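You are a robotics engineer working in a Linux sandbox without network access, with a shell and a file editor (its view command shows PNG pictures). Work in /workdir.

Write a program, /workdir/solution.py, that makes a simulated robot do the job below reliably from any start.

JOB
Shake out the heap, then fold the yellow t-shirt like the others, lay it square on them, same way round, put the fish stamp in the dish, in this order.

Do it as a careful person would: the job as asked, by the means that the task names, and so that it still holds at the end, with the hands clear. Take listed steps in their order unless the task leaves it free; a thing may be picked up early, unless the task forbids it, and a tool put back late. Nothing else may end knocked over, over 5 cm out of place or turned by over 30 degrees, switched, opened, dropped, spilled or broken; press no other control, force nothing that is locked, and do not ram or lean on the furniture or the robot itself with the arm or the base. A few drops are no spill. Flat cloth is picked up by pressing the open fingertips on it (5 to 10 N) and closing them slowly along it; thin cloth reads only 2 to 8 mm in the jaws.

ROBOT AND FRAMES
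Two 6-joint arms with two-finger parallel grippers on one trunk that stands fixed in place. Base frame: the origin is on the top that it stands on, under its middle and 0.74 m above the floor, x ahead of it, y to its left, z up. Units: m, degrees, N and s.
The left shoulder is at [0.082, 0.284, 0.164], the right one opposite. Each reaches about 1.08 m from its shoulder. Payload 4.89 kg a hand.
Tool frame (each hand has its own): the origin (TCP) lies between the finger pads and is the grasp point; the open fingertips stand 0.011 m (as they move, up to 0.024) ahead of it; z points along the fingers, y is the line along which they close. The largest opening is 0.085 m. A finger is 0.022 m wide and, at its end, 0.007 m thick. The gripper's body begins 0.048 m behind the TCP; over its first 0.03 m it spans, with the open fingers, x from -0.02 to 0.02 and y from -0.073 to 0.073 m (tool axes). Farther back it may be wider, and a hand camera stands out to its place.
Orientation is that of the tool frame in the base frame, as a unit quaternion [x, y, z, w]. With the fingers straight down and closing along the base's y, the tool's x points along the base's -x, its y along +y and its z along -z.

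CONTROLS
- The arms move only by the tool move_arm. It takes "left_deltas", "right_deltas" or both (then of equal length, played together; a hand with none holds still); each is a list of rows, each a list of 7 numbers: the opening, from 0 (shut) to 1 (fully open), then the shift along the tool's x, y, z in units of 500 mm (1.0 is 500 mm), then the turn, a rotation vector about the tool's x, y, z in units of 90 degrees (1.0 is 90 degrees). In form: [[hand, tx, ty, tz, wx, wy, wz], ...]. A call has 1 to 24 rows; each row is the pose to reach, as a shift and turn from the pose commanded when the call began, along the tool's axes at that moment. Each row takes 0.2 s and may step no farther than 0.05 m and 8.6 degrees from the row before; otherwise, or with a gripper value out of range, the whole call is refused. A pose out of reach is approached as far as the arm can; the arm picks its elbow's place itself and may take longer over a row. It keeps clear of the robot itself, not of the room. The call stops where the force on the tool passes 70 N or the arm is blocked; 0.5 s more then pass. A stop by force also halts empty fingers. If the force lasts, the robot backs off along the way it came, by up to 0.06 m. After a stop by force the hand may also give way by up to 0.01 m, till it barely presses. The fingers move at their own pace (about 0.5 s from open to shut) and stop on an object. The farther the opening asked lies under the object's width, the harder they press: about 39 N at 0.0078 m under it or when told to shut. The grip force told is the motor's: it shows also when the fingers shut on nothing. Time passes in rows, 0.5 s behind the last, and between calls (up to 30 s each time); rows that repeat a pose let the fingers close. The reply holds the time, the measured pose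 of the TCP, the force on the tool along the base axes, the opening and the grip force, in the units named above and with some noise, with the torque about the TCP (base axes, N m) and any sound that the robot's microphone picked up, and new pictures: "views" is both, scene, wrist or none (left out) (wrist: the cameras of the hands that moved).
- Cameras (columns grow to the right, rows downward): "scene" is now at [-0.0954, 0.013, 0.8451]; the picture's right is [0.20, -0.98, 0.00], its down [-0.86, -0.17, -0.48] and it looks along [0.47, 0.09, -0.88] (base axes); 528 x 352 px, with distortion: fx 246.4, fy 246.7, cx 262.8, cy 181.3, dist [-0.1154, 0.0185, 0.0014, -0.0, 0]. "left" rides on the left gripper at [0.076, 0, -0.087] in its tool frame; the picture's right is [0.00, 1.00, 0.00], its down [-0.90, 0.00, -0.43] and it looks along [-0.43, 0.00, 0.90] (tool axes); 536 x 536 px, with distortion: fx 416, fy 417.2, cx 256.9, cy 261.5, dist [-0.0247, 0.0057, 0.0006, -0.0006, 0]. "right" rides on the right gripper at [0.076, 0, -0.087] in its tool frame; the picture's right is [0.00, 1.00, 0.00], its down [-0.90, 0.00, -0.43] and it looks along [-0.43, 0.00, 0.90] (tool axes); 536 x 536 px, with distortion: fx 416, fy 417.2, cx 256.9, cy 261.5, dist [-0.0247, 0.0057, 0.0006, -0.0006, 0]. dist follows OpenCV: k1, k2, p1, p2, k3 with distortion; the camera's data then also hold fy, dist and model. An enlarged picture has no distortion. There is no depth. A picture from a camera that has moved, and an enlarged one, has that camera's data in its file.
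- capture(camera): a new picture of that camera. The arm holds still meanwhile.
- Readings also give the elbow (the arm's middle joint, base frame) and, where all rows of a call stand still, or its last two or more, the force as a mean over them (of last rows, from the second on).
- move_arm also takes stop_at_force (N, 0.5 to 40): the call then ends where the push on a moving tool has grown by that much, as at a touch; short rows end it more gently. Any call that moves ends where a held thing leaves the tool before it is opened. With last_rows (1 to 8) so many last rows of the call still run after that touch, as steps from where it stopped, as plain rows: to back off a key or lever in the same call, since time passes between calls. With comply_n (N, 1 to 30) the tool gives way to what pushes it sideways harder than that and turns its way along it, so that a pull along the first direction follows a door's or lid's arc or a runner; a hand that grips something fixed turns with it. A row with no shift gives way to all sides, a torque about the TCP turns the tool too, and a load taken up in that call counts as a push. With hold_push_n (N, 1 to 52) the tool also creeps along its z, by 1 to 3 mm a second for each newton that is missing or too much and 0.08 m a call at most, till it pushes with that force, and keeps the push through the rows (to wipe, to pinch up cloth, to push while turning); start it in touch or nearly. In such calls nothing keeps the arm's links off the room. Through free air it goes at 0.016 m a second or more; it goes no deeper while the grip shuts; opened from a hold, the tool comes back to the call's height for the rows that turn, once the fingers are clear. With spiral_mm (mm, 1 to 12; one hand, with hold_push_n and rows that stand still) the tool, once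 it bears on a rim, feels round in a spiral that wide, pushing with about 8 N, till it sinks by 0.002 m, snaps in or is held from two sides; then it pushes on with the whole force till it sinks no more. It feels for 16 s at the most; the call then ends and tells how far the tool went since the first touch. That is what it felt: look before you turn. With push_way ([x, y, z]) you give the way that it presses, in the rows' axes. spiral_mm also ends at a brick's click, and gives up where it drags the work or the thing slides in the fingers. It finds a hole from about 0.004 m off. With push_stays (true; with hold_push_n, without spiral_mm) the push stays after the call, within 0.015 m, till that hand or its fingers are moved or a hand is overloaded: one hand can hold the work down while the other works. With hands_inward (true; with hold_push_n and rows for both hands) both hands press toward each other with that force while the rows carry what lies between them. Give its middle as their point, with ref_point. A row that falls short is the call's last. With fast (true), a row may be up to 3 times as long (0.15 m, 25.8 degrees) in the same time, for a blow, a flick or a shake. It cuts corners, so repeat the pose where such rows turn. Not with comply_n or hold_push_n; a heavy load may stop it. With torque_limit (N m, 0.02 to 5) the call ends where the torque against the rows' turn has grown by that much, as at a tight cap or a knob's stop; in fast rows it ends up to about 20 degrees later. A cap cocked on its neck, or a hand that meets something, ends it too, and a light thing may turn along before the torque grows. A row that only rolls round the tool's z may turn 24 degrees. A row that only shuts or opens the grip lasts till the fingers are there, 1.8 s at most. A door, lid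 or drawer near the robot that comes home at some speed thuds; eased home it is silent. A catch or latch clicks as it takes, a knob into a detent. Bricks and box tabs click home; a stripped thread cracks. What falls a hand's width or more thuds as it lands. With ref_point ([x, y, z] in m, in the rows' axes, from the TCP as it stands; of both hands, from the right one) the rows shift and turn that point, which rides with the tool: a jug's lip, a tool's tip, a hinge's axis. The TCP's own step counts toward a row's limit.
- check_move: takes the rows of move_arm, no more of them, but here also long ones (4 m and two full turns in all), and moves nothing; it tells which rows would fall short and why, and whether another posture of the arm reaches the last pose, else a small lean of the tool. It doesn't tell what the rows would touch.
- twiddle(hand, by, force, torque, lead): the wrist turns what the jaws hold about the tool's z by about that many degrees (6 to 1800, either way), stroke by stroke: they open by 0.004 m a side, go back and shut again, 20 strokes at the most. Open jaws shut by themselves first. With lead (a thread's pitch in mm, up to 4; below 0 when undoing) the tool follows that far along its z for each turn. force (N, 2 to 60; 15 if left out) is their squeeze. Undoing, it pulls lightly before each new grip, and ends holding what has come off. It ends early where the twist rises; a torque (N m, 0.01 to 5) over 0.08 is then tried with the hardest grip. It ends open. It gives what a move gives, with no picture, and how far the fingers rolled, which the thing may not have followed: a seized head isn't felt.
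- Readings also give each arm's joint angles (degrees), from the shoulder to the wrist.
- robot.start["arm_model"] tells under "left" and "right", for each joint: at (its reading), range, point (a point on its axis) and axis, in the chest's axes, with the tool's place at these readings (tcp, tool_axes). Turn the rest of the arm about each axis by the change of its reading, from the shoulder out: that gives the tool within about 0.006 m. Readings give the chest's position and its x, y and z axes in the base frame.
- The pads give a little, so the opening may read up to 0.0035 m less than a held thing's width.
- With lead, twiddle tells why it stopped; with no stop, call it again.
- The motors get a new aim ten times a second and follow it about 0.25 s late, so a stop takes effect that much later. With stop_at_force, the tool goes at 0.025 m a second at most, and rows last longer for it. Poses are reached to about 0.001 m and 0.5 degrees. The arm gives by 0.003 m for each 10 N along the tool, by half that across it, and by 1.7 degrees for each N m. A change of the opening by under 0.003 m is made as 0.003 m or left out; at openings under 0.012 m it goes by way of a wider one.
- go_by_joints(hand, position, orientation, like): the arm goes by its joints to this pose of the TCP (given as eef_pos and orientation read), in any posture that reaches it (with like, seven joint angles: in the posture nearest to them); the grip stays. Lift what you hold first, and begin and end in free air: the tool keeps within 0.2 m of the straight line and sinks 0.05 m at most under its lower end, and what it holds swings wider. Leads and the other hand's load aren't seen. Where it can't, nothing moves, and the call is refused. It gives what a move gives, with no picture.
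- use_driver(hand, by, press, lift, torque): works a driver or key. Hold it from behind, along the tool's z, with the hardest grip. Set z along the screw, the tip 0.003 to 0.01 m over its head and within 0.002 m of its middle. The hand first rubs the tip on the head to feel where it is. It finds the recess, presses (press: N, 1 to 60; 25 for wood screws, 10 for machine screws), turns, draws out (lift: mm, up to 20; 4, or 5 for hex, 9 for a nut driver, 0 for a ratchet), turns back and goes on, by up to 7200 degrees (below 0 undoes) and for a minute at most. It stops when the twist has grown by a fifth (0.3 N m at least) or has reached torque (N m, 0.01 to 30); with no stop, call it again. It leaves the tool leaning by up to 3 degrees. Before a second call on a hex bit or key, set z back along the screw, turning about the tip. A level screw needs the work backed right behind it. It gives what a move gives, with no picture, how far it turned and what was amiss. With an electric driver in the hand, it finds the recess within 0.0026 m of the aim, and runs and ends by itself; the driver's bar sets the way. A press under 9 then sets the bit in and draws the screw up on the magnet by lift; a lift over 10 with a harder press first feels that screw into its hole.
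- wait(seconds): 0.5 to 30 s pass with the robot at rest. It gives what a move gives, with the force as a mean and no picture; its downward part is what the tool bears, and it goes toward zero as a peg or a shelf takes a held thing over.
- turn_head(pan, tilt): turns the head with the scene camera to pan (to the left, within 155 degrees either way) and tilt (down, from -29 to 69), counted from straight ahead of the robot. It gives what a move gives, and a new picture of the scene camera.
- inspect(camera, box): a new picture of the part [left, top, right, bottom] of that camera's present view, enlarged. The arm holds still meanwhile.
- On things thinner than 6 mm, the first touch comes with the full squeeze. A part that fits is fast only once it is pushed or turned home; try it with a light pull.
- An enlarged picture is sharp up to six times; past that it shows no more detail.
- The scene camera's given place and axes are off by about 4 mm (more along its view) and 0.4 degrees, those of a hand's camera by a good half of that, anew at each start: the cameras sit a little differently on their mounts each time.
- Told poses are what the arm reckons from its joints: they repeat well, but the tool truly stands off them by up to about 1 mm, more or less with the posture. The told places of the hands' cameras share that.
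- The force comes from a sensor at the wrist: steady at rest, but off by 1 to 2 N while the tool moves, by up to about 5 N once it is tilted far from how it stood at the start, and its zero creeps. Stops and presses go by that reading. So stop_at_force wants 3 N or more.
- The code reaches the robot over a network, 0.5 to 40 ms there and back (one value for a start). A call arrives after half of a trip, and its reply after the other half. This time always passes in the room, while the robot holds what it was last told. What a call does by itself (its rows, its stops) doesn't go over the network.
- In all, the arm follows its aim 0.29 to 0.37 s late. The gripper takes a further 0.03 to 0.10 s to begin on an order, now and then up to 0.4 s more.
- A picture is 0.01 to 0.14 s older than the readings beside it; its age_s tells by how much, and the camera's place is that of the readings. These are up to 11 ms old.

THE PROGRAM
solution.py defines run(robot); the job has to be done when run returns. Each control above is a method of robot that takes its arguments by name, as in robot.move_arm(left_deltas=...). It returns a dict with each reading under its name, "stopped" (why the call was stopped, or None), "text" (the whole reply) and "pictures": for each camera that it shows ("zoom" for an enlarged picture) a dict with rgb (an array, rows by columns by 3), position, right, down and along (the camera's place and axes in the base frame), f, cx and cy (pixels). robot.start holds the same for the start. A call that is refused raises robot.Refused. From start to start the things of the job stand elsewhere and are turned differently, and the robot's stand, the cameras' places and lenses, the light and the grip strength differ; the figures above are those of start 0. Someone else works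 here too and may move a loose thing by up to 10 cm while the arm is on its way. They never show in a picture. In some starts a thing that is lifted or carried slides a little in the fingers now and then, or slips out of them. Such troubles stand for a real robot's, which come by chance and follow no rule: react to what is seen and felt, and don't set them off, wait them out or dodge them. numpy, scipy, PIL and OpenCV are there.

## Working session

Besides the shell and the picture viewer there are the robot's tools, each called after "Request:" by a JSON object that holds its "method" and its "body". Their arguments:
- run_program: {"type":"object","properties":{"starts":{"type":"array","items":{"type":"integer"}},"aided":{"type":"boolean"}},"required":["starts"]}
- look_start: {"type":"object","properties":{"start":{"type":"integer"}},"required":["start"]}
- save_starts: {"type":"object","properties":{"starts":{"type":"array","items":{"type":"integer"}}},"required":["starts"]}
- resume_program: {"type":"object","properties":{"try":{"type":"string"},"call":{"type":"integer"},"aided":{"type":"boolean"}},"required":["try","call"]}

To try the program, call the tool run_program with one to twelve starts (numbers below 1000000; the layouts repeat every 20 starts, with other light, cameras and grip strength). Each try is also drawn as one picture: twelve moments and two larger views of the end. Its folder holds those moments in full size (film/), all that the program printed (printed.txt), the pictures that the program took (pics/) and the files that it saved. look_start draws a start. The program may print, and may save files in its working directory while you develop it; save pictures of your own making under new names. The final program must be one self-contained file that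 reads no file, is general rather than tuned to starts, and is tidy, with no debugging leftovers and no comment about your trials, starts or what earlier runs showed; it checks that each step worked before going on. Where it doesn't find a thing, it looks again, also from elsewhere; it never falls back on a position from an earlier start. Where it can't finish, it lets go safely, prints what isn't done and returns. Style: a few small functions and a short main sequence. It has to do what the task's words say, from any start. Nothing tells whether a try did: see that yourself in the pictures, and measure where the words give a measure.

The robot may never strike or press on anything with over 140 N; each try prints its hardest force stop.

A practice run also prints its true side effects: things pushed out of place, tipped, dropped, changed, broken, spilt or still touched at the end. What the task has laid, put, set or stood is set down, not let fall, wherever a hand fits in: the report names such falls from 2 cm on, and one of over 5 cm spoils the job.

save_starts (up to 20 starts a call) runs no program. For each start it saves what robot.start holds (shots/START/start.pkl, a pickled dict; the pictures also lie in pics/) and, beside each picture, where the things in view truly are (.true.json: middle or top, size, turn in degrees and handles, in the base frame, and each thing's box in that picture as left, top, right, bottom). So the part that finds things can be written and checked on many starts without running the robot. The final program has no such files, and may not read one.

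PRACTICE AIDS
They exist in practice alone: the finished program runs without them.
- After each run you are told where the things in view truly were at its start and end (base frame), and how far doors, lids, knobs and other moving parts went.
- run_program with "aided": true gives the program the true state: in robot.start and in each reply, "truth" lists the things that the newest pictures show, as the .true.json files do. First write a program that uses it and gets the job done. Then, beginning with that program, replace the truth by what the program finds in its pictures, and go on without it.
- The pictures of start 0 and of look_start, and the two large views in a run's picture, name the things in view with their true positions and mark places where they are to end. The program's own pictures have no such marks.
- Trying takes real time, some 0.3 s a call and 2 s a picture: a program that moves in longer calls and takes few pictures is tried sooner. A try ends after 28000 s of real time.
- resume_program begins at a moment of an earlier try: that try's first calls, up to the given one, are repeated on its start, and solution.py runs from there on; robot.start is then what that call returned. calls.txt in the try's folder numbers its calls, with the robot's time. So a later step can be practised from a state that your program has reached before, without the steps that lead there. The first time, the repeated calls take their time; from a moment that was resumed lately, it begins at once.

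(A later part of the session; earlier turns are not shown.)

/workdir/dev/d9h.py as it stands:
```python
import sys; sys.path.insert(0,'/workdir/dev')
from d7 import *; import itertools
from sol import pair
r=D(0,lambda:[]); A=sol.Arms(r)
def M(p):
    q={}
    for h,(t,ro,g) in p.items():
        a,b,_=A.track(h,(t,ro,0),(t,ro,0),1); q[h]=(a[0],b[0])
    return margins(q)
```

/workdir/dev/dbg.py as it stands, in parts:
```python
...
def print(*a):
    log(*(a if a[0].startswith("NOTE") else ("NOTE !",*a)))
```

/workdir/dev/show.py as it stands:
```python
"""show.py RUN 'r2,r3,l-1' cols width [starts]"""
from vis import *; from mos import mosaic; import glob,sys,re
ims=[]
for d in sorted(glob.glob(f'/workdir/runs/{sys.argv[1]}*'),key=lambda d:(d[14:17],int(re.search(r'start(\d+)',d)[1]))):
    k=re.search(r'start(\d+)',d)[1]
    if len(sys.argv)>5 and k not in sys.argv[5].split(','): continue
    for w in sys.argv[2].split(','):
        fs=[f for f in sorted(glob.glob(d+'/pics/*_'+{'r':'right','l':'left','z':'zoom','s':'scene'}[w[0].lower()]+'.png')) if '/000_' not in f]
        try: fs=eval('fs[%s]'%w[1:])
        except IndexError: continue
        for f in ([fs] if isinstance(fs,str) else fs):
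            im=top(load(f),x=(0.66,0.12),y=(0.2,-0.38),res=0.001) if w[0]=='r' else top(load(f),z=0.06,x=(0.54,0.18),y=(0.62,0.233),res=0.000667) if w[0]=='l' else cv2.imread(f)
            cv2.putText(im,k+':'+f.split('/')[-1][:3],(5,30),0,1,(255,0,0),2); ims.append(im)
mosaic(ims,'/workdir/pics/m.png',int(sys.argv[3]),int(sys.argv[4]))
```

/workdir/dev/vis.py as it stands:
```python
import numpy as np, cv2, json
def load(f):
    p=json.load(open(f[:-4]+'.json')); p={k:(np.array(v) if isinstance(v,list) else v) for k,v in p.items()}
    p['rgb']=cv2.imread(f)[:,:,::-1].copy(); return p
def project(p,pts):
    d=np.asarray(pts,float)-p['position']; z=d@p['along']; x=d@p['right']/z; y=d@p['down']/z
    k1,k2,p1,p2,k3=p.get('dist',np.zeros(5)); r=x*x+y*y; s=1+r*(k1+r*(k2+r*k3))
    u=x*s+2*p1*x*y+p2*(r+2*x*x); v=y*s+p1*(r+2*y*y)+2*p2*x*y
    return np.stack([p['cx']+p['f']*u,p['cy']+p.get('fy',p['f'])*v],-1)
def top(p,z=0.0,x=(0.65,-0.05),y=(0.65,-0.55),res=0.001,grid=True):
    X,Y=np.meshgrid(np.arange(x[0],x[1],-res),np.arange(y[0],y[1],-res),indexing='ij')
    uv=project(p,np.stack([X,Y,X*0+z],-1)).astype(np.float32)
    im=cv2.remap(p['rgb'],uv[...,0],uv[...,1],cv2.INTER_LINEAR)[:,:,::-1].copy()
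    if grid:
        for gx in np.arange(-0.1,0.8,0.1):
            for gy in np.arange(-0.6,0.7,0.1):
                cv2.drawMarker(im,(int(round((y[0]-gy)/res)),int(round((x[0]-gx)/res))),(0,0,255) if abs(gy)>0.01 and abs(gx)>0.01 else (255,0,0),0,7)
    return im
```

View /workdir/pics/m.png

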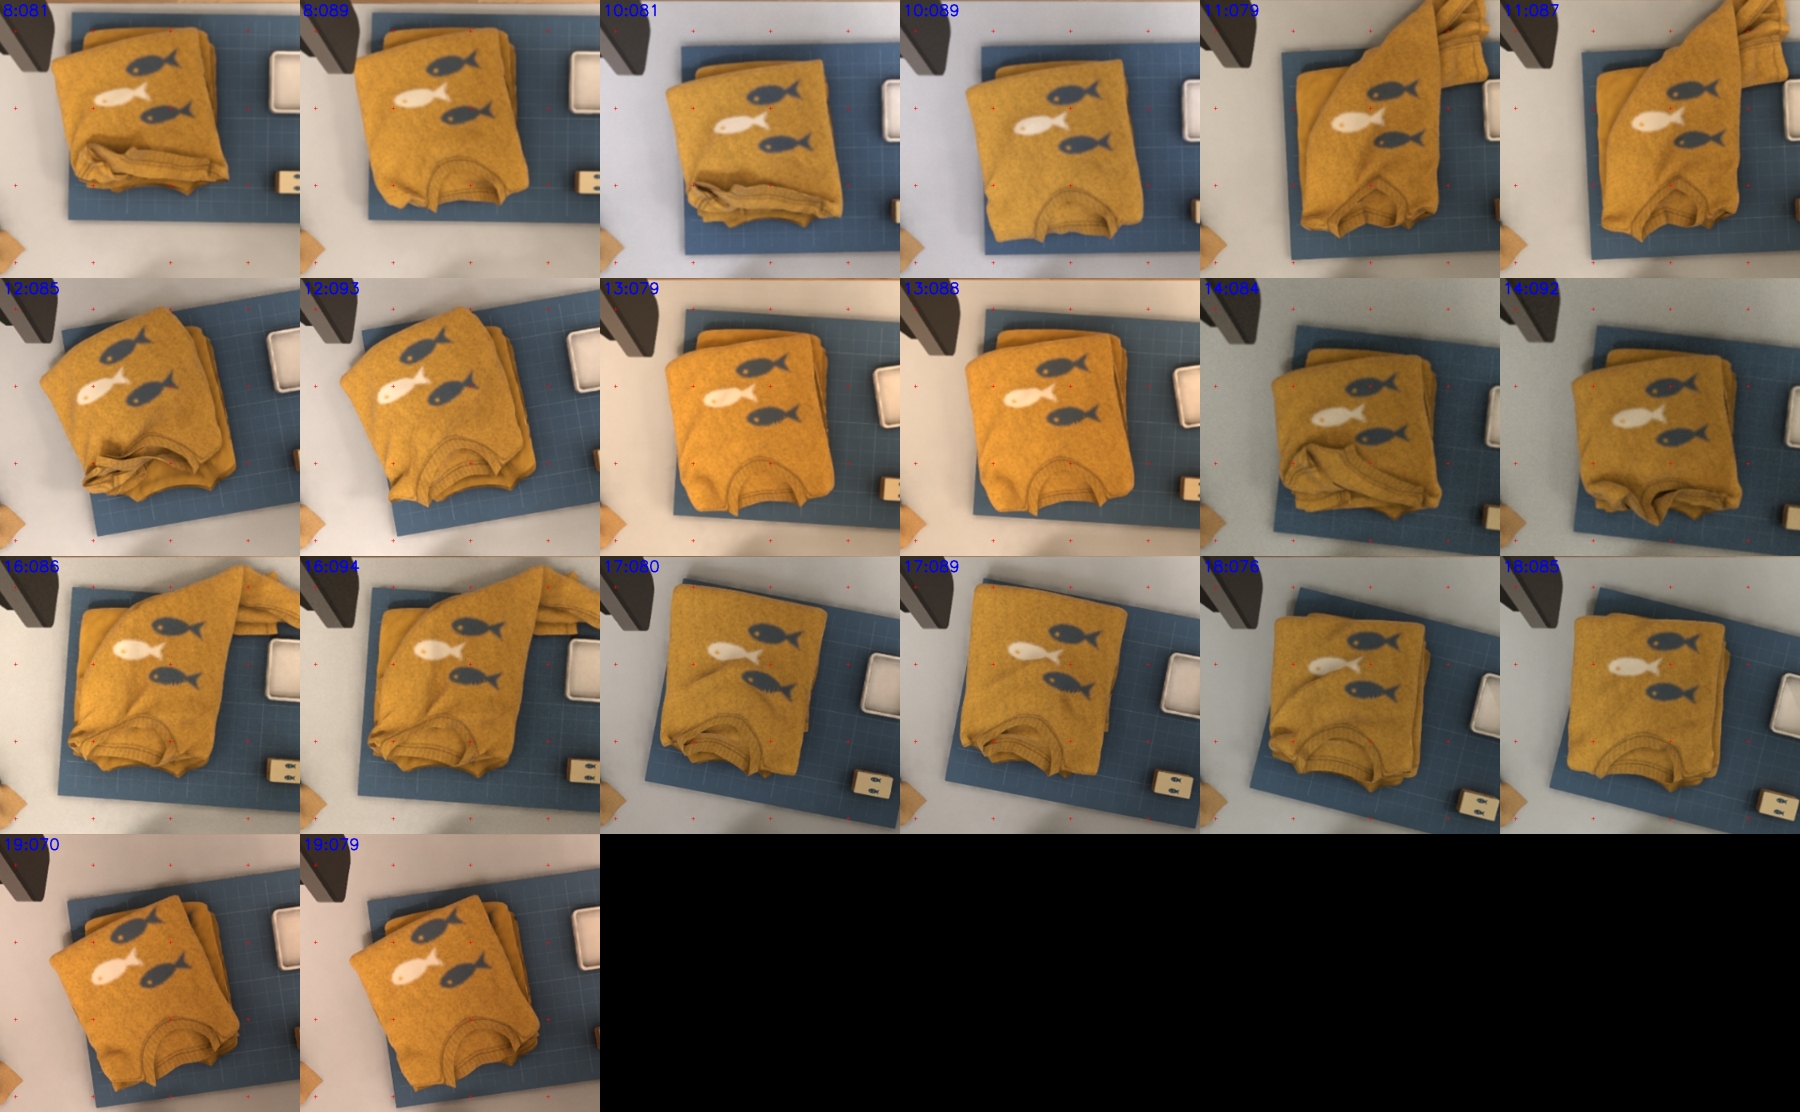

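```bash
cd /workdir; python3 dev/show.py 023 'r6,l3' 6 320; cat dev/lg.py dev/v1.py dev/w4.py; python3 dev/lg.py 023
```

```text
import sys,re,glob
for f in sorted(glob.glob(f'/workdir/runs/{sys.argv[1]}*/log.txt'),key=lambda f:(f[14:17],int(re.search(r'start(\d+)',f)[1]))):
    print('##',f.split('/')[-2],end=' '); txt=open(f).read(); body,_,exc=txt.partition('!! EXC')
    for l in body.split('\n'):
        if l.startswith(('VAR','NOTE')): print(l.replace("'",""),end='; '); continue
        g=re.findall(r' g([\d.]+)/(\d+)',l)
        if g and l.split()[1].endswith('pinch') and float(g[0][0])<20: print(l.split()[0],l.split()[1].split('/')[-2],'/'.join(x[0] for x in g),end='; ')
        if '!!' in l and 'as was asked' not in l: print(l.split()[0],l.split()[1],l[l.index('!!'):][:230],end='; ')
    print(re.findall(r' r(\d+)',body)[-1:],exc.strip().split('\n')[-1][:200])
from vis import *; from mos import mosaic; import glob,re,sys
ims=[]
for k in sys.argv[2].split(','):
    k,_,n=k.partition(':'); d=f'/workdir/runs/{sys.argv[1]}_start{k}'
    fs=[f for f in sorted(glob.glob(d+'/pics/*_right.png')) if '/000_' not in f]; f=fs[int(n or 6)]
    X,Y,res=(0.52,0.24),(-0.14,-0.36),0.0006
    im=top(load(f),z=0.01,x=X,y=Y,res=res)
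    l=[l for l in open(d+'/log.txt') if 'stack/pinch' in l and re.search(r' g\d\.',l)][0]
    for p,lean in zip(re.findall(r'\|(\[[^]]*\])',l),(20,8)):
        x,y,z=eval(p); x-=0.024*np.sin(np.radians(lean)); y+=0.0033
        for dy in (0.004,-0.048): cv2.line(im,(int((Y[0]-y-dy)/res),int((X[0]-x-0.011)/res)),(int((Y[0]-y-dy)/res),int((X[0]-x+0.011)/res)),(255,0,0),2)
    cv2.putText(im,k,(5,30),0,1,(255,0,0),2); ims.append(im)
mosaic(ims,'/workdir/pics/m.png',6,250)
import glob,re,sys,numpy as np
for f in sorted(glob.glob(f'/workdir/runs/{sys.argv[1]}*/log.txt'),key=lambda f:int(re.search(r'start(\d+)',f)[1])):
    out=[]
    for l in open(f):
        m=re.search(r'TRUE (\[\[.*?\]\]) (\[.*?\]) (\S+) (\S+)',l)
        if not m or '|' not in l: continue
        n=l.split()[1]; c=np.array(eval(m[1])); k=np.array(eval(m[2]))
        if n in('fold_in_half/fold_over','fold_in_half/fold_over/let_go'): out.append(f"{n[-4:]} {np.int32((c[:2,1]-k[1])*1000)}")
        if n=='stack/let_go': out.append(f"pile {np.int32((c[:2,0]-k[0])*1000)} z{k[2]}")
        last=f"top {m[4]} neck {k[2]}"
    print(f.split('/')[-2][9:],*out,last)
## 023_start0 VAR 0 {SIDE_BRUSH: 0, HEM_BRUSH: 0.025, TOP_BRUSH: 0.035}; 6 spread 6.5/2.9; 7 spread 5.6/2.9; 8 spread 4.3/2.9; 19 lay_flat 2.3/2.0; NOTE [0.438 0.32  0.322]; 30 fold_over 2.0/2.3; NOTE [0.435 0.256 0.252]; 36 fold_over 2.3/3.6; NOTE [0.435 0.19  0.18  0.195]; 42 fold_over 5.2/4.0; 43 fold_over 5.2/3.6; 44 fold_over 5.2/3.6; NOTE [0.22  0.19  0.19  0.196]; 51 stack 7.9/7.6; 52 stack 6.5/7.6; 53 stack 6.5/7.6; NOTE lift 0.048 0.0059 0.0065; NOTE end 0.0049 0.0056; ['1654'] 
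## 023_start1 VAR 1 {SIDE_BRUSH: 0.025, HEM_BRUSH: 0.025, TOP_BRUSH: 0.048}; 6 spread 7.1/6.4; 7 spread 4.8/4.8; 8 spread 3.7/3.9; 19 lay_flat 2.3/2.3; NOTE [0.438 0.324 0.324]; 30 fold_over 2.3/5.5; 31 fold_over 2.3/3.2; 32 fold_over 2.3/3.2; NOTE [0.434 0.258 0.252]; 38 fold_over 2.3/2.3; NOTE [0.437 0.193 0.185 0.2  ]; 44 fold_over 6.9/3.2; 45 fold_over 3.2/3.2; 46 fold_over 3.2/3.2; NOTE [0.222 0.198 0.196 0.2  ]; 53 stack 7.6/8.5; NOTE lift 0.048 0.0064 0.0069; NOTE end 0.0053 0.0064; ['1608'] 
## 023_start2 VAR 2 {SIDE_BRUSH: 0, HEM_BRUSH: 0.045, TOP_BRUSH: 0.048}; 6 spread 5.1/6.4; 7 spread 3.2/5.6; 8 spread 3.2/4.0; 19 lay_flat 1.9/2.4; NOTE [0.434 0.316 0.312]; 31 fold_over 2.4/2.4; NOTE [0.433 0.256 0.25 ]; 37 fold_over 2.4/2.4; NOTE [0.428 0.19  0.186 0.197]; 43 fold_over 2.9/2.9; NOTE [0.225 0.196 0.194 0.2  ]; 50 stack 8.0/7.2; NOTE lift 0.048 0.0072 0.0067; NOTE end 0.0067 0.0061; ['1424'] 
## 023_start3 VAR 3 {SIDE_BRUSH: 0.025, HEM_BRUSH: 0.045, TOP_BRUSH: 0.035}; 6 spread 3.0/5.6; 7 spread 3.0/3.7; 8 spread 3.0/3.7; 19 lay_flat 1.5/1.5; NOTE [0.442 0.316 0.314]; 31 fold_over 2.2/1.9; NOTE [0.436 0.26  0.256]; 37 fold_over 2.2/3.3; NOTE [0.435 0.198 0.186 0.203]; 43 fold_over 6.7/3.3; 44 fold_over 3.3/3.3; 45 fold_over 3.3/3.3; NOTE [0.218 0.196 0.202 0.207]; 52 stack 6.7/8.1; NOTE lift 0.048 0.0063 0.007; NOTE end 0.0059 0.0067; ['1359'] 
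## 023_start4 VAR 4 {SIDE_BRUSH: 0, HEM_BRUSH: 0.025, TOP_BRUSH: 0.048}; 6 spread 6.4/2.9; 7 spread 5.1/2.9; 8 spread 3.5/2.9; 18 lay_flat 6.1/2.6; 19 lay_flat 3.5/2.6; 20 lay_flat 1.6/2.6; NOTE [0.436 0.318 0.314]; 31 fold_over 5.1/3.2; 32 fold_over 4.5/3.2; 33 fold_over 4.5/3.2; NOTE [0.436 0.256 0.248]; 39 fold_over 2.6/2.6; NOTE [0.436 0.192 0.184 0.208]; 45 fold_over 3.8/4.8; 46 fold_over 3.8/4.8; 47 fold_over 3.8/4.5; NOTE [0.219 0.2   0.196 0.204]; 54 stack 6.4/5.8; NOTE lift 0.048 0.0061 0.0048; NOTE end 0.0058 0.0045; ['1550'] 
## 023_start5 VAR 5 {SIDE_BRUSH: 0.025, HEM_BRUSH: 0.025, TOP_BRUSH: 0.048}; 6 spread 3.2/2.4; 17 lay_flat 3.2/3.6; 18 lay_flat 3.2/3.6; 19 lay_flat 3.2/2.8; NOTE [0.437 0.322 0.32 ]; 30 fold_over 3.2/3.2; NOTE [0.437 0.248 0.242]; 36 fold_over 2.0/2.4; NOTE [0.44  0.191 0.182 0.214]; 42 fold_over 3.2/1.5; NOTE [0.23  0.205 0.195 0.212]; 49 stack 6.9/6.4; 50 stack 6.9/5.2; 51 stack 6.9/3.6; 52 stack 6.9/25.6; 53 stack 6.9/62.0; 54 stack 6.9/7.1; 55 stack 6.9/4.8; 56 stack 6.9/3.2; 57 stack 6.9/25.2; 58 stack 6.9/71.5; 59 stack 6.9/3.2; 60 stack 6.9/25.6; NOTE ! Starting the shirt again: the cloth does not come into the fingers.; ['1616'] <run_path>.Failed: the shirt is not folded
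## 023_start6 VAR 6 {SIDE_BRUSH: 0, HEM_BRUSH: 0.045, TOP_BRUSH: 0.035}; 6 spread 3.2/6.9; 7 spread 3.2/5.6; 8 spread 3.2/4.1; 19 lay_flat 1.5/2.0; NOTE [0.436 0.32  0.312]; 31 fold_over 2.4/2.4; NOTE [0.436 0.258 0.246]; 37 fold_over 2.0/2.8; NOTE [0.439 0.196 0.186 0.2  ]; 43 fold_over 4.3/1.5; 44 fold_over 4.3/1.5; 45 fold_over 4.1/1.5; NOTE [0.23  0.2   0.2   0.206]; 52 stack 8.4/8.4; NOTE lift 0.048 0.008 0.006; NOTE end 0.0076 0.0032; ['1548'] 
## 023_start7 VAR 7 {SIDE_BRUSH: 0.025, HEM_BRUSH: 0.045, TOP_BRUSH: 0.048}; 6 spread 6.1/6.4; 7 spread 4.8/5.1; 8 spread 3.5/4.0; 19 lay_flat 1.9/2.4; 20 lay_flat 1.9/2.9; 21 lay_flat 1.9/1.6; NOTE [0.438 0.314 0.31 ]; 33 fold_over 5.6/6.1; 34 fold_over 12.5/3.2; 35 fold_over 3.5/3.2; NOTE [0.437 0.258 0.256]; 41 fold_over 5.6/2.9; 42 fold_over 4.0/2.9; 43 fold_over 2.4/2.9; NOTE [0.435 0.195 0.187 0.2  ]; 49 fold_over 7.7/4.5; 50 fold_over 4.5/4.0; 51 fold_over 2.9/4.0; NOTE [0.223 0.196 0.194 0.198]; 58 stack 8.0/8.3; NOTE lift 0.048 0.0072 0.0061; NOTE end 0.0072 0.0048; ['1559'] 
## 023_start8 VAR 8 {SIDE_BRUSH: 0, HEM_BRUSH: 0.025, TOP_BRUSH: 0.048}; 6 spread 6.7/5.5; 7 spread 6.1/3.5; 8 spread 4.9/3.5; 19 lay_flat 2.3/2.3; NOTE [0.439 0.32  0.322]; 30 fold_over 2.3/2.9; NOTE [0.435 0.25  0.25 ]; 36 fold_over 2.3/4.1; NOTE [0.439 0.176 0.174 0.179]; 42 fold_over 7.5/5.2; 43 fold_over 4.9/4.9; 44 fold_over 3.5/4.9; NOTE [0.221 0.174 0.174 0.178]; 51 stack 7.5/8.4; NOTE lift 0.048 0.0072 0.0075; NOTE end 0.0067 0.0072; ['1544'] 
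## 023_start9 VAR 9 {SIDE_BRUSH: 0.025, HEM_BRUSH: 0.025, TOP_BRUSH: 0.035}; 6 spread 2.9/6.5; 7 spread 2.9/5.5; 8 spread 2.9/4.3; 19 lay_flat 2.4/1.7; NOTE [0.441 0.316 0.316]; 31 fold_over 1.9/6.0; 32 fold_over 1.9/3.6; 33 fold_over 1.9/3.6; NOTE [0.435 0.258 0.256]; 39 fold_over 2.9/1.9; NOTE [0.437 0.19  0.18  0.202]; 45 fold_over 3.6/5.3; 46 fold_over 3.6/4.3; 47 fold_over 3.6/4.3; NOTE [0.221 0.199 0.199 0.204]; 54 stack 7.9/8.4; 55 stack 5.5/8.4; 56 stack 4.3/8.4; 59 stack 7.2/8.4; 60 stack 5.5/8.4; 61 stack 4.3/8.4; 64 stack 2.4/8.4; NOTE ! Starting the shirt again: the cloth does not come into the fingers.; ['1635'] <run_path>.Failed: the shirt is not folded
## 023_start10 VAR 10 {SIDE_BRUSH: 0, HEM_BRUSH: 0.045, TOP_BRUSH: 0.048}; 6 spread 7.2/6.5; 7 spread 6.1/3.6; 8 spread 4.3/3.6; 19 lay_flat 2.5/2.2; NOTE [0.441 0.32  0.322]; 30 fold_over 4.7/2.5; 31 fold_over 4.7/2.5; 32 fold_over 2.5/2.5; NOTE [0.438 0.258 0.25 ]; 38 fold_over 6.5/6.5; 39 fold_over 3.6/3.6; 40 fold_over 2.5/3.6; NOTE [0.437 0.188 0.183 0.194]; 46 fold_over 5.0/4.0; 47 fold_over 4.7/4.0; 48 fold_over 4.3/4.0; NOTE [0.226 0.186 0.184 0.189]; 55 stack 7.6/9.7; NOTE lift 0.048 0.0068 0.0076; NOTE end 0.005 0.0068; ['1567'] 
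## 023_start11 VAR 11 {SIDE_BRUSH: 0.025, HEM_BRUSH: 0.045, TOP_BRUSH: 0.048}; 6 spread 5.9/3.3; 7 spread 4.1/3.3; 8 spread 3.7/3.3; 19 lay_flat 2.2/1.9; NOTE [0.436 0.32  0.32 ]; 30 fold_over 2.2/2.2; NOTE [0.434 0.246 0.242]; 36 fold_over 1.9/3.0; NOTE [0.433 0.18  0.174 0.191]; 42 fold_over 4.8/4.4; 43 fold_over 4.8/4.4; 44 fold_over 4.4/4.4; NOTE [0.224 0.184 0.186 0.189]; 51 stack 8.5/6.7; NOTE lift 0.048 0.0078 0.0059; NOTE end 0.0067 0.0059; ['1578'] 
```

View /workdir/pics/m.png

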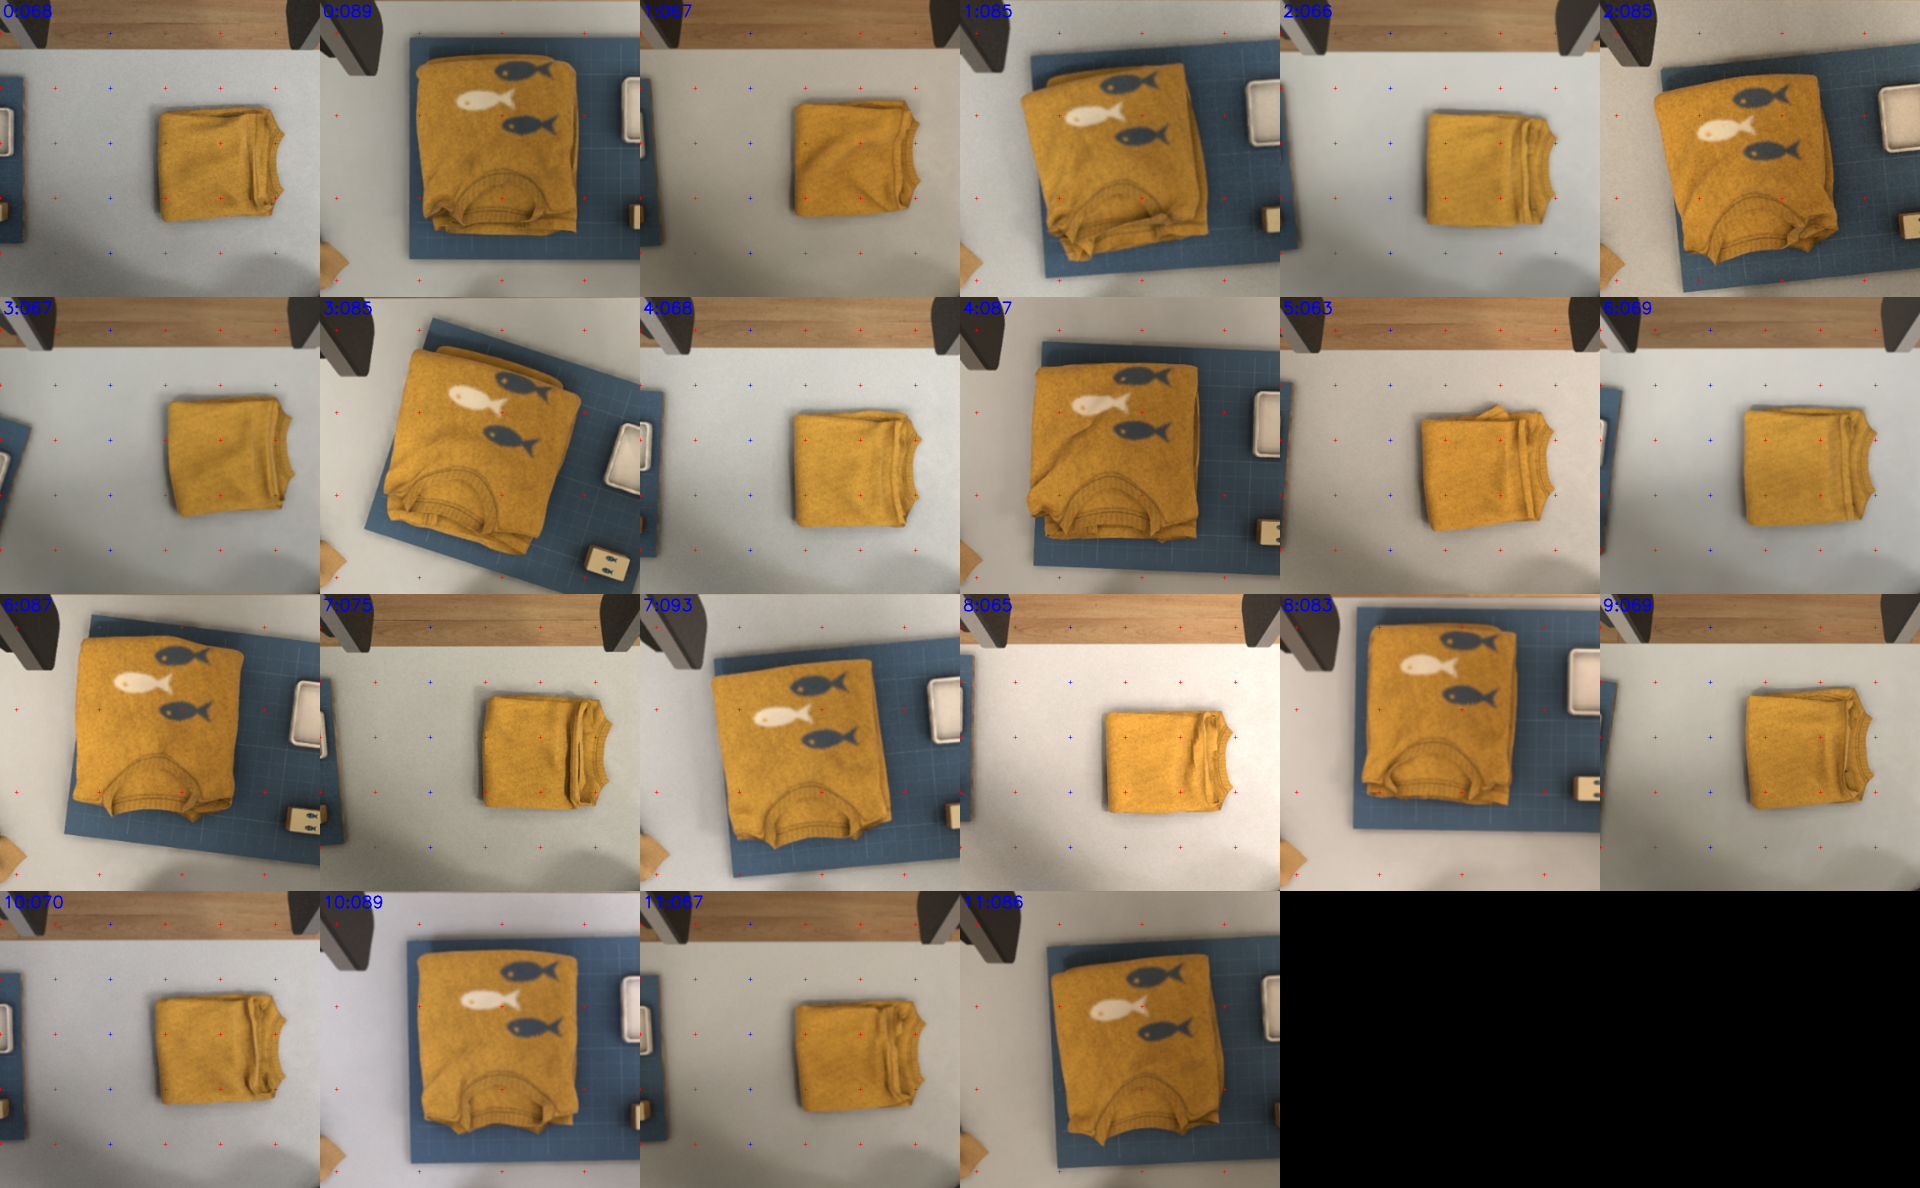

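```bash
cd /workdir; for f in sol_tuck sol_014 sol_019; do echo "== $f"; grep -A1 -E '^def (fold|stack|tuck|lay|pat)' dev/$f.py | grep -v '^--' | cut -c1-170; done; sed -i 's/,6,250)/,6,320)/' dev/v1.py; python3 dev/v1.py 023 0,1,2,3,4,5,6,7,8,9,10,11; python3 dev/w4.py 023; python3 - <<'E'
import json,glob
f=sorted(glob.glob('/workdir/shots/0/**/*scene.true.json',recursive=True))[0]
for t in (lambda j: j if isinstance(j,list) else j.get('things',j))(json.load(open(f))): print(str(t)[:420])
E
```

```text
== sol_tuck
def patches(mask):
    """The patches of a map, holes filled, as arrays of points, the largest first."""
def lay_flat(arms, hem, edge, border):
    """Hang the shirt from its hem, shake it and lay it print up along the table, the hem toward the board."""
def tuck(arms, cloth, collar, frame, side):
    """Lift the shirt along a fold line, so that its side and sleeve fall under, and set the fold down again."""
def stack(arms, cloth, collar, frame, end, goal):
    """Lift the strip by its middle, so that it hangs folded in half, and lay it on the pile, collar first."""
def fold_shirt(arms):
    edge, border = find_room(arms)
== sol_014
def patches(mask):
    """The patches of a map, holes filled, as arrays of points, the largest first."""
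def lay_flat(arms, hem, edge, border):
    """Hang the shirt from its hem, shake it and lay it print down along the table, the hem toward the board."""
def fold_over(arms, spots, goals, opening, wipe):
    """Pinch two spots and carry them over in an arc to their goals."""
def fold_side(arms, cloth, side, half, edge):
    """Fold hem corner and sleeve over: the far ones (side 1) or the near ones (side -1)."""
def fold_in_half(arms, cloth):
    """Bring the hem up to just under the shoulders."""
def stack(arms, cloth, end, goal):
    """Lift the folded shirt by all layers of its shoulders and turn it over onto the pile, the folded end first."""
def fold_shirt(arms, first=0):
    edge, border = find_room(arms)
== sol_019
def patches(mask):
    """The patches of a map, holes filled, as arrays of points, the largest first."""
def lay_flat(arms, hem, edge, border):
    """Hang the shirt from its hem, shake it and lay it print down along the table, the hem toward the board."""
def fold_over(arms, spots, goals, opening, sweep, wipe=(0, 0)):
    """Pinch two spots and carry them over in an arc to their goals."""
def fold_side(arms, cloth, side, half, edge):
    """Fold hem corner and sleeve over: the far ones (side 1) or the near ones (side -1)."""
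def fold_in_half(arms, cloth):
    """Bring the hem up to just under the shoulders."""
def stack(arms, cloth, pile):
    """Lift the folded shirt by its shoulders and hem together and turn it over onto the pile, the folded end first."""
def pat_down(arms, pile):
    end, frame = pile
def fold_shirt(arms):
    edge, border = find_room(arms)
0 over [25 23] t_go [16 18] pile [-7  1] z0.063 top 0.093 neck 0.061
1 over [37 39] t_go [18 20] pile [-12 -15] z0.079 top 0.091 neck 0.077
2 over [44 34] t_go [45 28] pile [24  7] z0.063 top 0.087 neck 0.063
3 over [21 53] t_go [20 16] pile [-8 -8] z0.058 top 0.086 neck 0.058
4 over [34 23] t_go [19 18] pile [-10 -10] z0.057 top 0.085 neck 0.057
5 over [38 36] t_go [39 38] top 0.04 neck 0.005
6 over [40 35] t_go [40 36] pile [22 12] z0.057 top 0.089 neck 0.057
7 over [39 41] t_go [32 29] pile [13  1] z0.058 top 0.085 neck 0.058
8 over [27 35] t_go [26 19] pile [ 3 -3] z0.061 top 0.085 neck 0.061
9 over [37 31] t_go [36 26] top 0.038 neck 0.002
10 over [32 37] t_go [23 39] pile [ 6 21] z0.064 top 0.089 neck 0.064
11 over [33 43] t_go [31 44] pile [ 8 21] z0.058 top 0.089 neck 0.058
{'name': 'yellow t-shirt', 'centre': [0.433, -0.096, 0.032], 'corners': [[0.531, -0.14, 0.002], [0.362, 0.004, 0.004], [0.332, -0.045, 0.004], [0.481, -0.213, 0.008]], 'top_z': 0.111, 'own_corners': [[0.354, -0.1, 0.001], [0.426, -0.091, 0.001], [0.482, -0.194, 0.001], [0.378, -0.019, 0.001]], 'lies_open': 0.21, 'neck': [0.517, -0.118, 0.005], 'box': [287, 150, 344, 197]}
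{'name': 'fish stamp', 'centre': [0.276, 0.21, 0.023], 'size': [0.05, 0.03, 0.027], 'yaw': 90.0, 'tilt': 0, 'foot_top_z': [0.009, 0.036], 'box': [221, 188, 237, 200]}
{'name': 'dish', 'top': [0.416, 0.21, 0.013], 'size': [0.062, 0.077], 'yaw': 90.0}
{'name': 'folded yellow t-shirt', 'centre': [0.371, 0.415, 0.04], 'size': [0.189, 0.229, 0.021], 'yaw': 91.0, 'tilt': 0, 'foot_top_z': [0.03, 0.051], 'box': [162, 138, 212, 188]}
{'name': 'folded yellow t-shirt', 'centre': [0.361, 0.411, 0.019], 'size': [0.189, 0.229, 0.021], 'yaw': 89.0, 'tilt': 0, 'foot_top_z': [0.007, 0.031], 'box': [175, 147, 214, 192]}
{'name': 'dish', 'centre': [0.416, 0.21, 0.017], 'size': [0.07, 0.085, 0.016], 'yaw': 90.0, 'tilt': 0, 'foot_top_z': [0.009, 0.025], 'box': [227, 153, 249, 174]}
{'name': 'shirt board', 'centre': [0.366, 0.345, 0.005], 'size': [0.37, 0.3, 0.009], 'yaw': 90.0, 'tilt': 0, 'foot_top_z': [0.0, 0.009], 'box': [163, 134, 256, 213]}
```

View /workdir/pics/m.png

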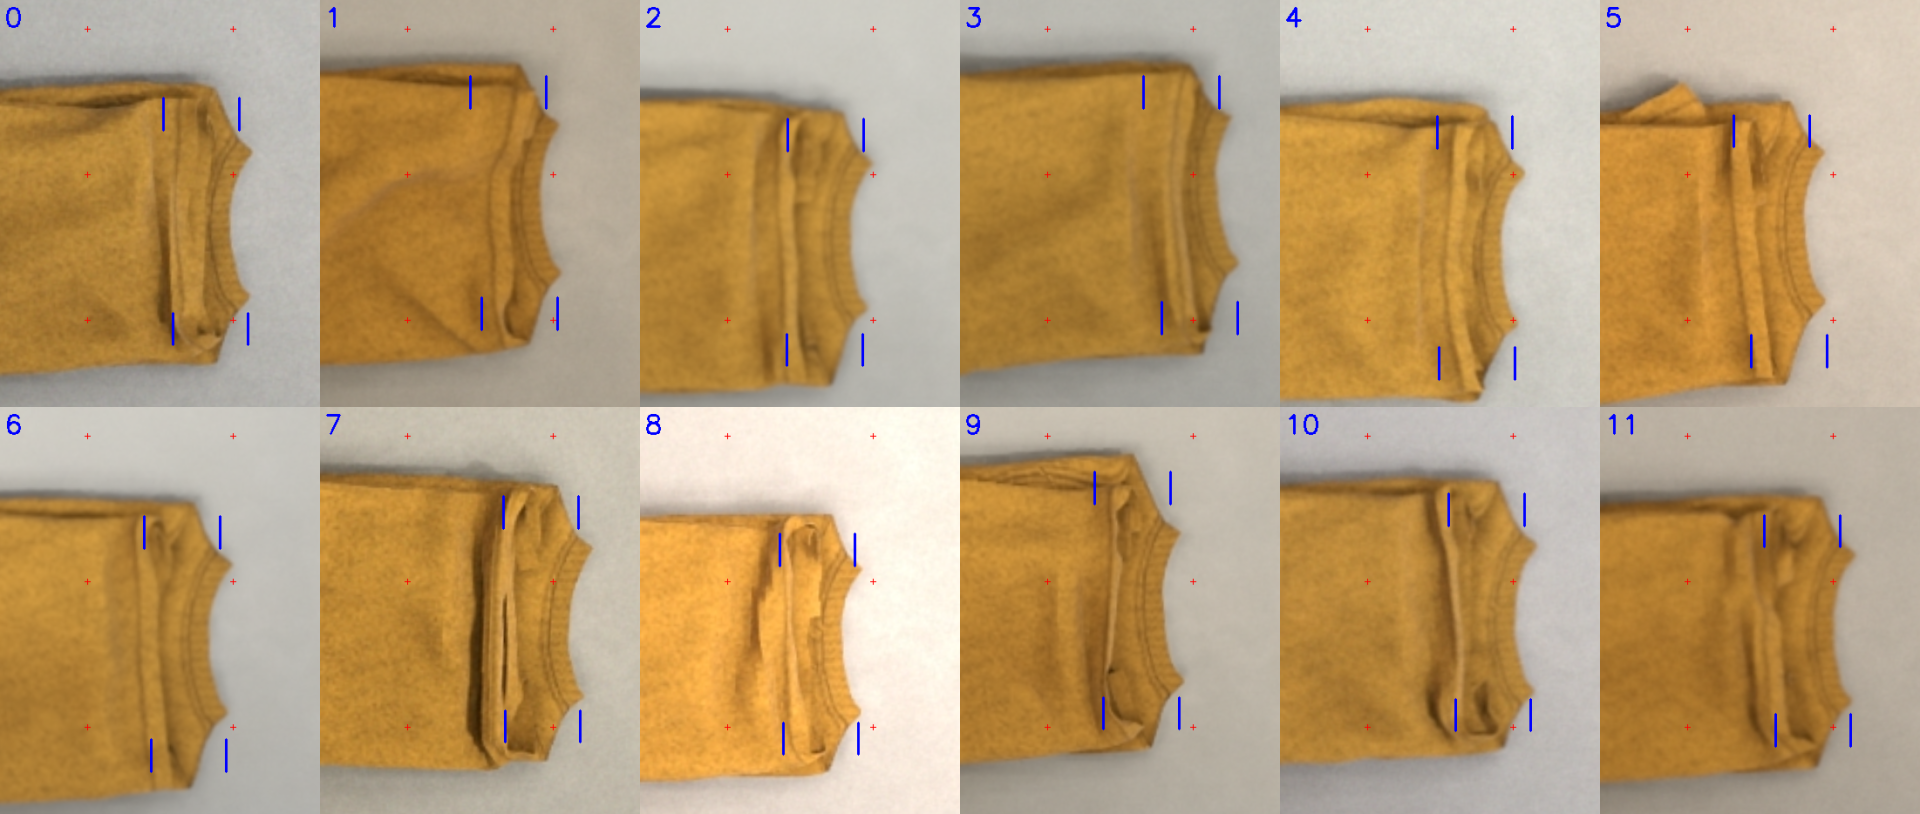

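```bash
cd /workdir; python3 dev/show.py 024 's1,R-1' 6 320 8,10,11,16,17,18; python3 dev/lg.py 024 | sed 's/.*fold_in_half \([0-9./]*\); NOTE lift/\1 lift/' | cut -c1-200
```

```text
8.4/6.7 lift 0.0081 0.0061; NOTE end 0.0075 0.0061; ['1990'] 
## 024_start9 VAR 9 {BITE: 0.052}; 6 spread 2.9/6.5; 7 spread 2.9/5.5; 8 spread 2.9/4.3; 19 lay_flat 1.9/1.7; NOTE [0.437 0.312 0.308]; 31 fold_side 2.4/2.4; NOTE [0.439 0.256 0.25 ]; 37 fold_side 2.4
7.9/7.6 lift 0.0076 0.0065; NOTE end 0.0068 0.005; ['1961'] 
6.7/4.8 lift 0.0059 0.0037; NOTE end 0.0044 0.0037; ['1867'] 
6.8/4.3 lift 0.0065 0.0022; NOTE end 0.0058 0.0022; ['2006'] 
6.8/8.0 lift 0.0065 0.0072; NOTE end 0.0061 0.0068; ['1828'] 
8.3/8.9 lift 0.0079 0.0079; NOTE end 0.0073 0.0076; ['2014'] 
## 024_start15 VAR 15 {BITE: 0.052}; 6 spread 6.0/4.4; 7 spread 5.2/4.4; 8 spread 4.0/4.4; 19 lay_flat 2.4/2.4; NOTE [0.442 0.326 0.326]; 30 fold_side 2.4/2.4; NOTE [0.441 0.252 0.246]; 36 fold_side 2
6.4/4.0 lift 0.0048 0.0035; NOTE end 0.004 0.0035; ['1952'] 
4.4/5.2 lift 0.004 0.0052; NOTE end 0.0036 0.0044; ['1866'] 
6.7/7.2 lift 0.0067 0.0055; NOTE end 0.0061 0.0052; ['1790'] 
7.7/6.8 lift 0.0073 0.0044; NOTE end 0.0064 0.0035; ['1853'] 
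```

View /workdir/pics/m.png

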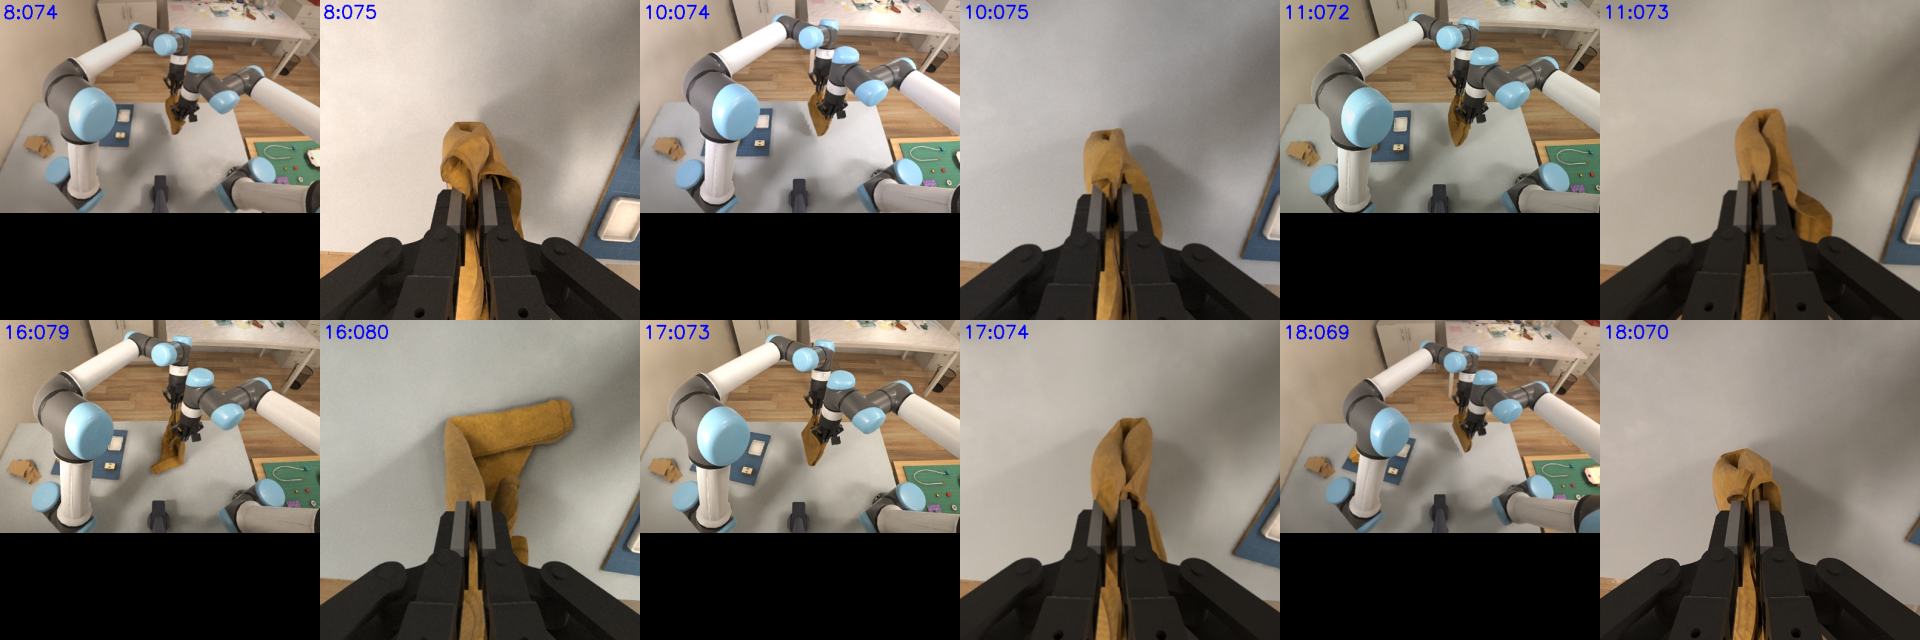

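```bash
cd /workdir; python3 dev/show.py 022 'r7:' 8 240 104,107; grep -c . runs/022_start104/log.txt; grep -E 'capture|!!' runs/022_start104/log.txt | cut -c1-130 | tail -12; grep -E 'capture' runs/022_start107/log.txt | cut -c1-80 | tail -14; cat dev/d7.py | head -60; cat dev/g2.py | head -40
```

```text
133
66 shake_out/find_cloth/survey capture tNone r1870 TRUE [[0.324, -0.271, 0.007], [0.373, -0.21, 0.048], [0.378, -0.181, 0.009], [0
71 shake_out/spread  t199.6 r1976 |[0.5101, 0.04, 0.3833] F[0.2, -1.8, 0.2] g3.6/41 |[0.5095, -0.2323, 0.3841] F[0.6, 2.1, -0.4] g
77 shake_out/find_cloth/survey capture tNone r2039 TRUE [[0.228, -0.209, 0.005], [0.32, -0.059, 0.011], [0.3, -0.031, 0.011], [0.2
82 shake_out/spread  t231.3 r2167 |[0.5098, -0.0037, 0.3845] F[0.2, -2.2, -0.4] g3.2/14 |[0.5105, -0.1881, 0.3843] F[0.8, 2.6, 0.1
88 shake_out/find_cloth/survey capture tNone r2233 TRUE [[0.412, -0.146, 0.001], [0.161, -0.163, 0.006], [0.161, -0.124, 0.02], [0
93 shake_out/spread  t262.6 r2321 |[0.5096, 0.1281, 0.3842] F[0.1, -3.1, -0.1] g3.6/41 |[0.5104, -0.3212, 0.383] F[0.5, 3.1, 0.0] 
99 shake_out/find_cloth/survey capture tNone r2394 TRUE [[0.447, -0.153, 0.013], [0.241, -0.289, 0.016], [0.219, -0.288, 0.02], [0
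106 shake_out/spread  t296.2 r2520 |[0.5103, 0.084, 0.3841] F[0.4, -2.3, -0.3] g3.6/6 |[0.5096, -0.2763, 0.3842] F[0.6, 2.3, -0.2]
112 shake_out/find_cloth/survey capture tNone r2583 TRUE [[0.179, -0.261, 0.013], [0.484, -0.33, 0.004], [0.595, -0.027, -0.058], 
113 shake_out/lay_flat/pinch  t313.8 r2587 |[0.4471, -0.1936, 0.1485] F[0.3, 0.5, 0.3] g45.6/0 |[0.2315, -0.2354, 0.1479] F[0.9, 0
114 put_back/let_go  t315.0 r2589 |[0.4481, -0.1937, 0.1736] F[0.8, 0.4, 0.1] g29.5/0 |[0.2345, -0.2322, 0.1658] F[1.0, 0.6, 0.3] 
!! EXC ^^^^^^^^^^^^^^^^^^^^
28 check_shape/find_cloth/survey capture tNone r772 TRUE [[0.195, 0.103, 0.006],
34 check_shape/find_cloth/survey capture tNone r866 TRUE [[0.203, 0.107, 0.011],
40 check_shape/find_cloth/survey capture tNone r978 TRUE [[0.323, 0.107, 0.018],
49 check_shape/find_cloth/survey capture tNone r1204 TRUE [[0.345, -0.273, 0.007
50 find_pile/find_cloth/survey capture tNone r1205 TRUE [[0.345, -0.273, 0.007],
64 shake_out/find_cloth/survey capture tNone r1708 TRUE [[0.346, -0.273, 0.006],
75 shake_out/find_cloth/survey capture tNone r1922 TRUE [[0.234, -0.198, 0.012],
87 check_shape/find_cloth/survey capture tNone r2149 TRUE [[0.481, 0.037, 0.002]
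90 shake_out/find_cloth/survey capture tNone r2153 TRUE [[0.481, 0.037, 0.002], 
104 shake_out/find_cloth/survey capture tNone r2305 TRUE [[0.267, 0.124, 0.005],
115 shake_out/find_cloth/survey capture tNone r2490 TRUE [[0.447, 0.095, 0.002],
127 check_shape/find_cloth/survey capture tNone r2645 TRUE [[0.219, 0.111, 0.007
130 shake_out/find_cloth/survey capture tNone r2648 TRUE [[0.219, 0.111, 0.007],
142 check_shape/find_cloth/survey capture tNone r2770 TRUE [[0.231, 0.119, 0.012
"""dry run with drawn shapes: d7.py start way [quiet]"""
import sys; sys.path.insert(0,'/workdir/dev')
from dry import *; import json,glob,traceback,cv2,sol
def shape(poly,c,ang):
    P=np.array(poly)@sol.axes([np.cos(np.radians(ang)),np.sin(np.radians(ang))])+c; m=np.zeros(sol.GRID.shape[:2],np.uint8)
    cv2.fillPoly(m,[np.int32(((P-sol.GRID[0,0])/sol.CELL)[:,::-1])],1); return sol.GRID[m>0]
SIDE=[(0,0.161),(0.245,0.161),(0.24,0.2),(0.32,0.231),(0.39,0.14),(0.43,0.053),(0.417,0)]; FOLD=[(0,0.093),(0.405,0.093),(0.43,0.053),(0.417,0)]
mir=lambda a,b:a+[(u,-v) for u,v in b[::-1]]
class D(Dry):
    def move_arm(s,**kw):
        for h in ('left','right'):
            if h+'_deltas' in kw:
                r=np.vstack([np.zeros(7),kw[h+'_deltas']]); m=3 if kw.get('fast') else 1; q=Rot.from_rotvec(r[:,4:]*90,degrees=True)
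                assert np.linalg.norm(np.diff(r[:,1:4],axis=0),axis=1).max()*0.5<=0.05*m and np.degrees((q[:-1].inv()*q[1:]).magnitude()).max()<=8.6*m
                if 'stop_at_force' in kw: kw[h+'_deltas']=[list(r[-1]*0.67)]
        return Dry.move_arm(s,**kw)
def dry(k,face):
    T=json.load(open(f'/workdir/shots/{k}/pics/000_scene.true.json'))['things']; b=[t for t in T if t['name']=='shirt board'][0]; a=np.radians(b['yaw']-90)
    F=sol.axes([np.cos(a),np.sin(a)]); border=min((b['centre'][:2]+np.array([u,-0.185])@F)[1] for u in(-.15,.15)); hem=np.array([0.348,border-0.03])
    S=[shape([(0.125,0),(0,0.09),(-0.125,0),(0,-0.09)],(0.43,-0.105),-60),shape(mir(SIDE[:2],SIDE[:2]),(0.52,border-0.26),180),shape(mir(SIDE,SIDE),hem,-90),shape(mir(FOLD,SIDE),hem+[0.01,0],-90),shape(mir(FOLD,FOLD),hem,-90),
       shape(mir([(0.2,0.093)]+FOLD[1:],[(0.2,0.093)]+FOLD[1:]),hem,-90)]
    sol.find_room=lambda a:(0.57,border); sol.find_cloth=lambda *a:(sol.survey(a[0],'left'),S.pop(0),[])[1:]; sol.print_faces_robot=lambda *a:face
    sol.find_pile=lambda a:(sol.survey(a,'left'),b['centre'][:2]+np.array([0.116,0.068])@F,F)[1:]
    sol.check_shape=lambda *a:(sol.survey(a[0],'left'),S.pop(0))[1]; sol.print=lambda *a:0; sol.Arms.gap=lambda s,h:0.007; r=D(k,lambda:[]); sol.fold_shirt(sol.Arms(r)); return r
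if __name__=='__main__': dry(int(sys.argv[1]),int(sys.argv[2]))
from d9h import *
piles=[]
for k in range(20):
    T=json.load(open(f'/workdir/shots/{k}/pics/000_scene.true.json'))['things']; b=[t for t in T if t['name']=='shirt board'][0]; a=np.radians(b['yaw']-90)
    F=sol.axes([np.cos(a),np.sin(a)]); piles.append((b['centre'][:2]+np.array([0.116,0.068])@F,F))
def W(near,z,tr,w,leans):
    ms=[M(pair(e-near*F[0],z,w,sol.heading(F[0]),tr,leans)) for e,F in piles]
    return ' '.join(f"{k} {min(m[k] for m in ms):.3f}@{np.argmin([m[k] for m in ms])}" for k in ms[0] if min(m[k] for m in ms)<0.05)
if __name__=='__main__':
  print([(np.round(e,2).tolist(),round(sol.heading(F[0]))) for e,F in piles])
  for near,z in ((0.165,0.075),(0.235,0.078),(0.25,0.078),(0.25,0.12)):
    for tr in (-25,-35,-45,(-30,-50)):
      for leans in ((0,22),(-8,28)): print(near,z,tr,leans,W(near,z,tr,0.14,leans))
```

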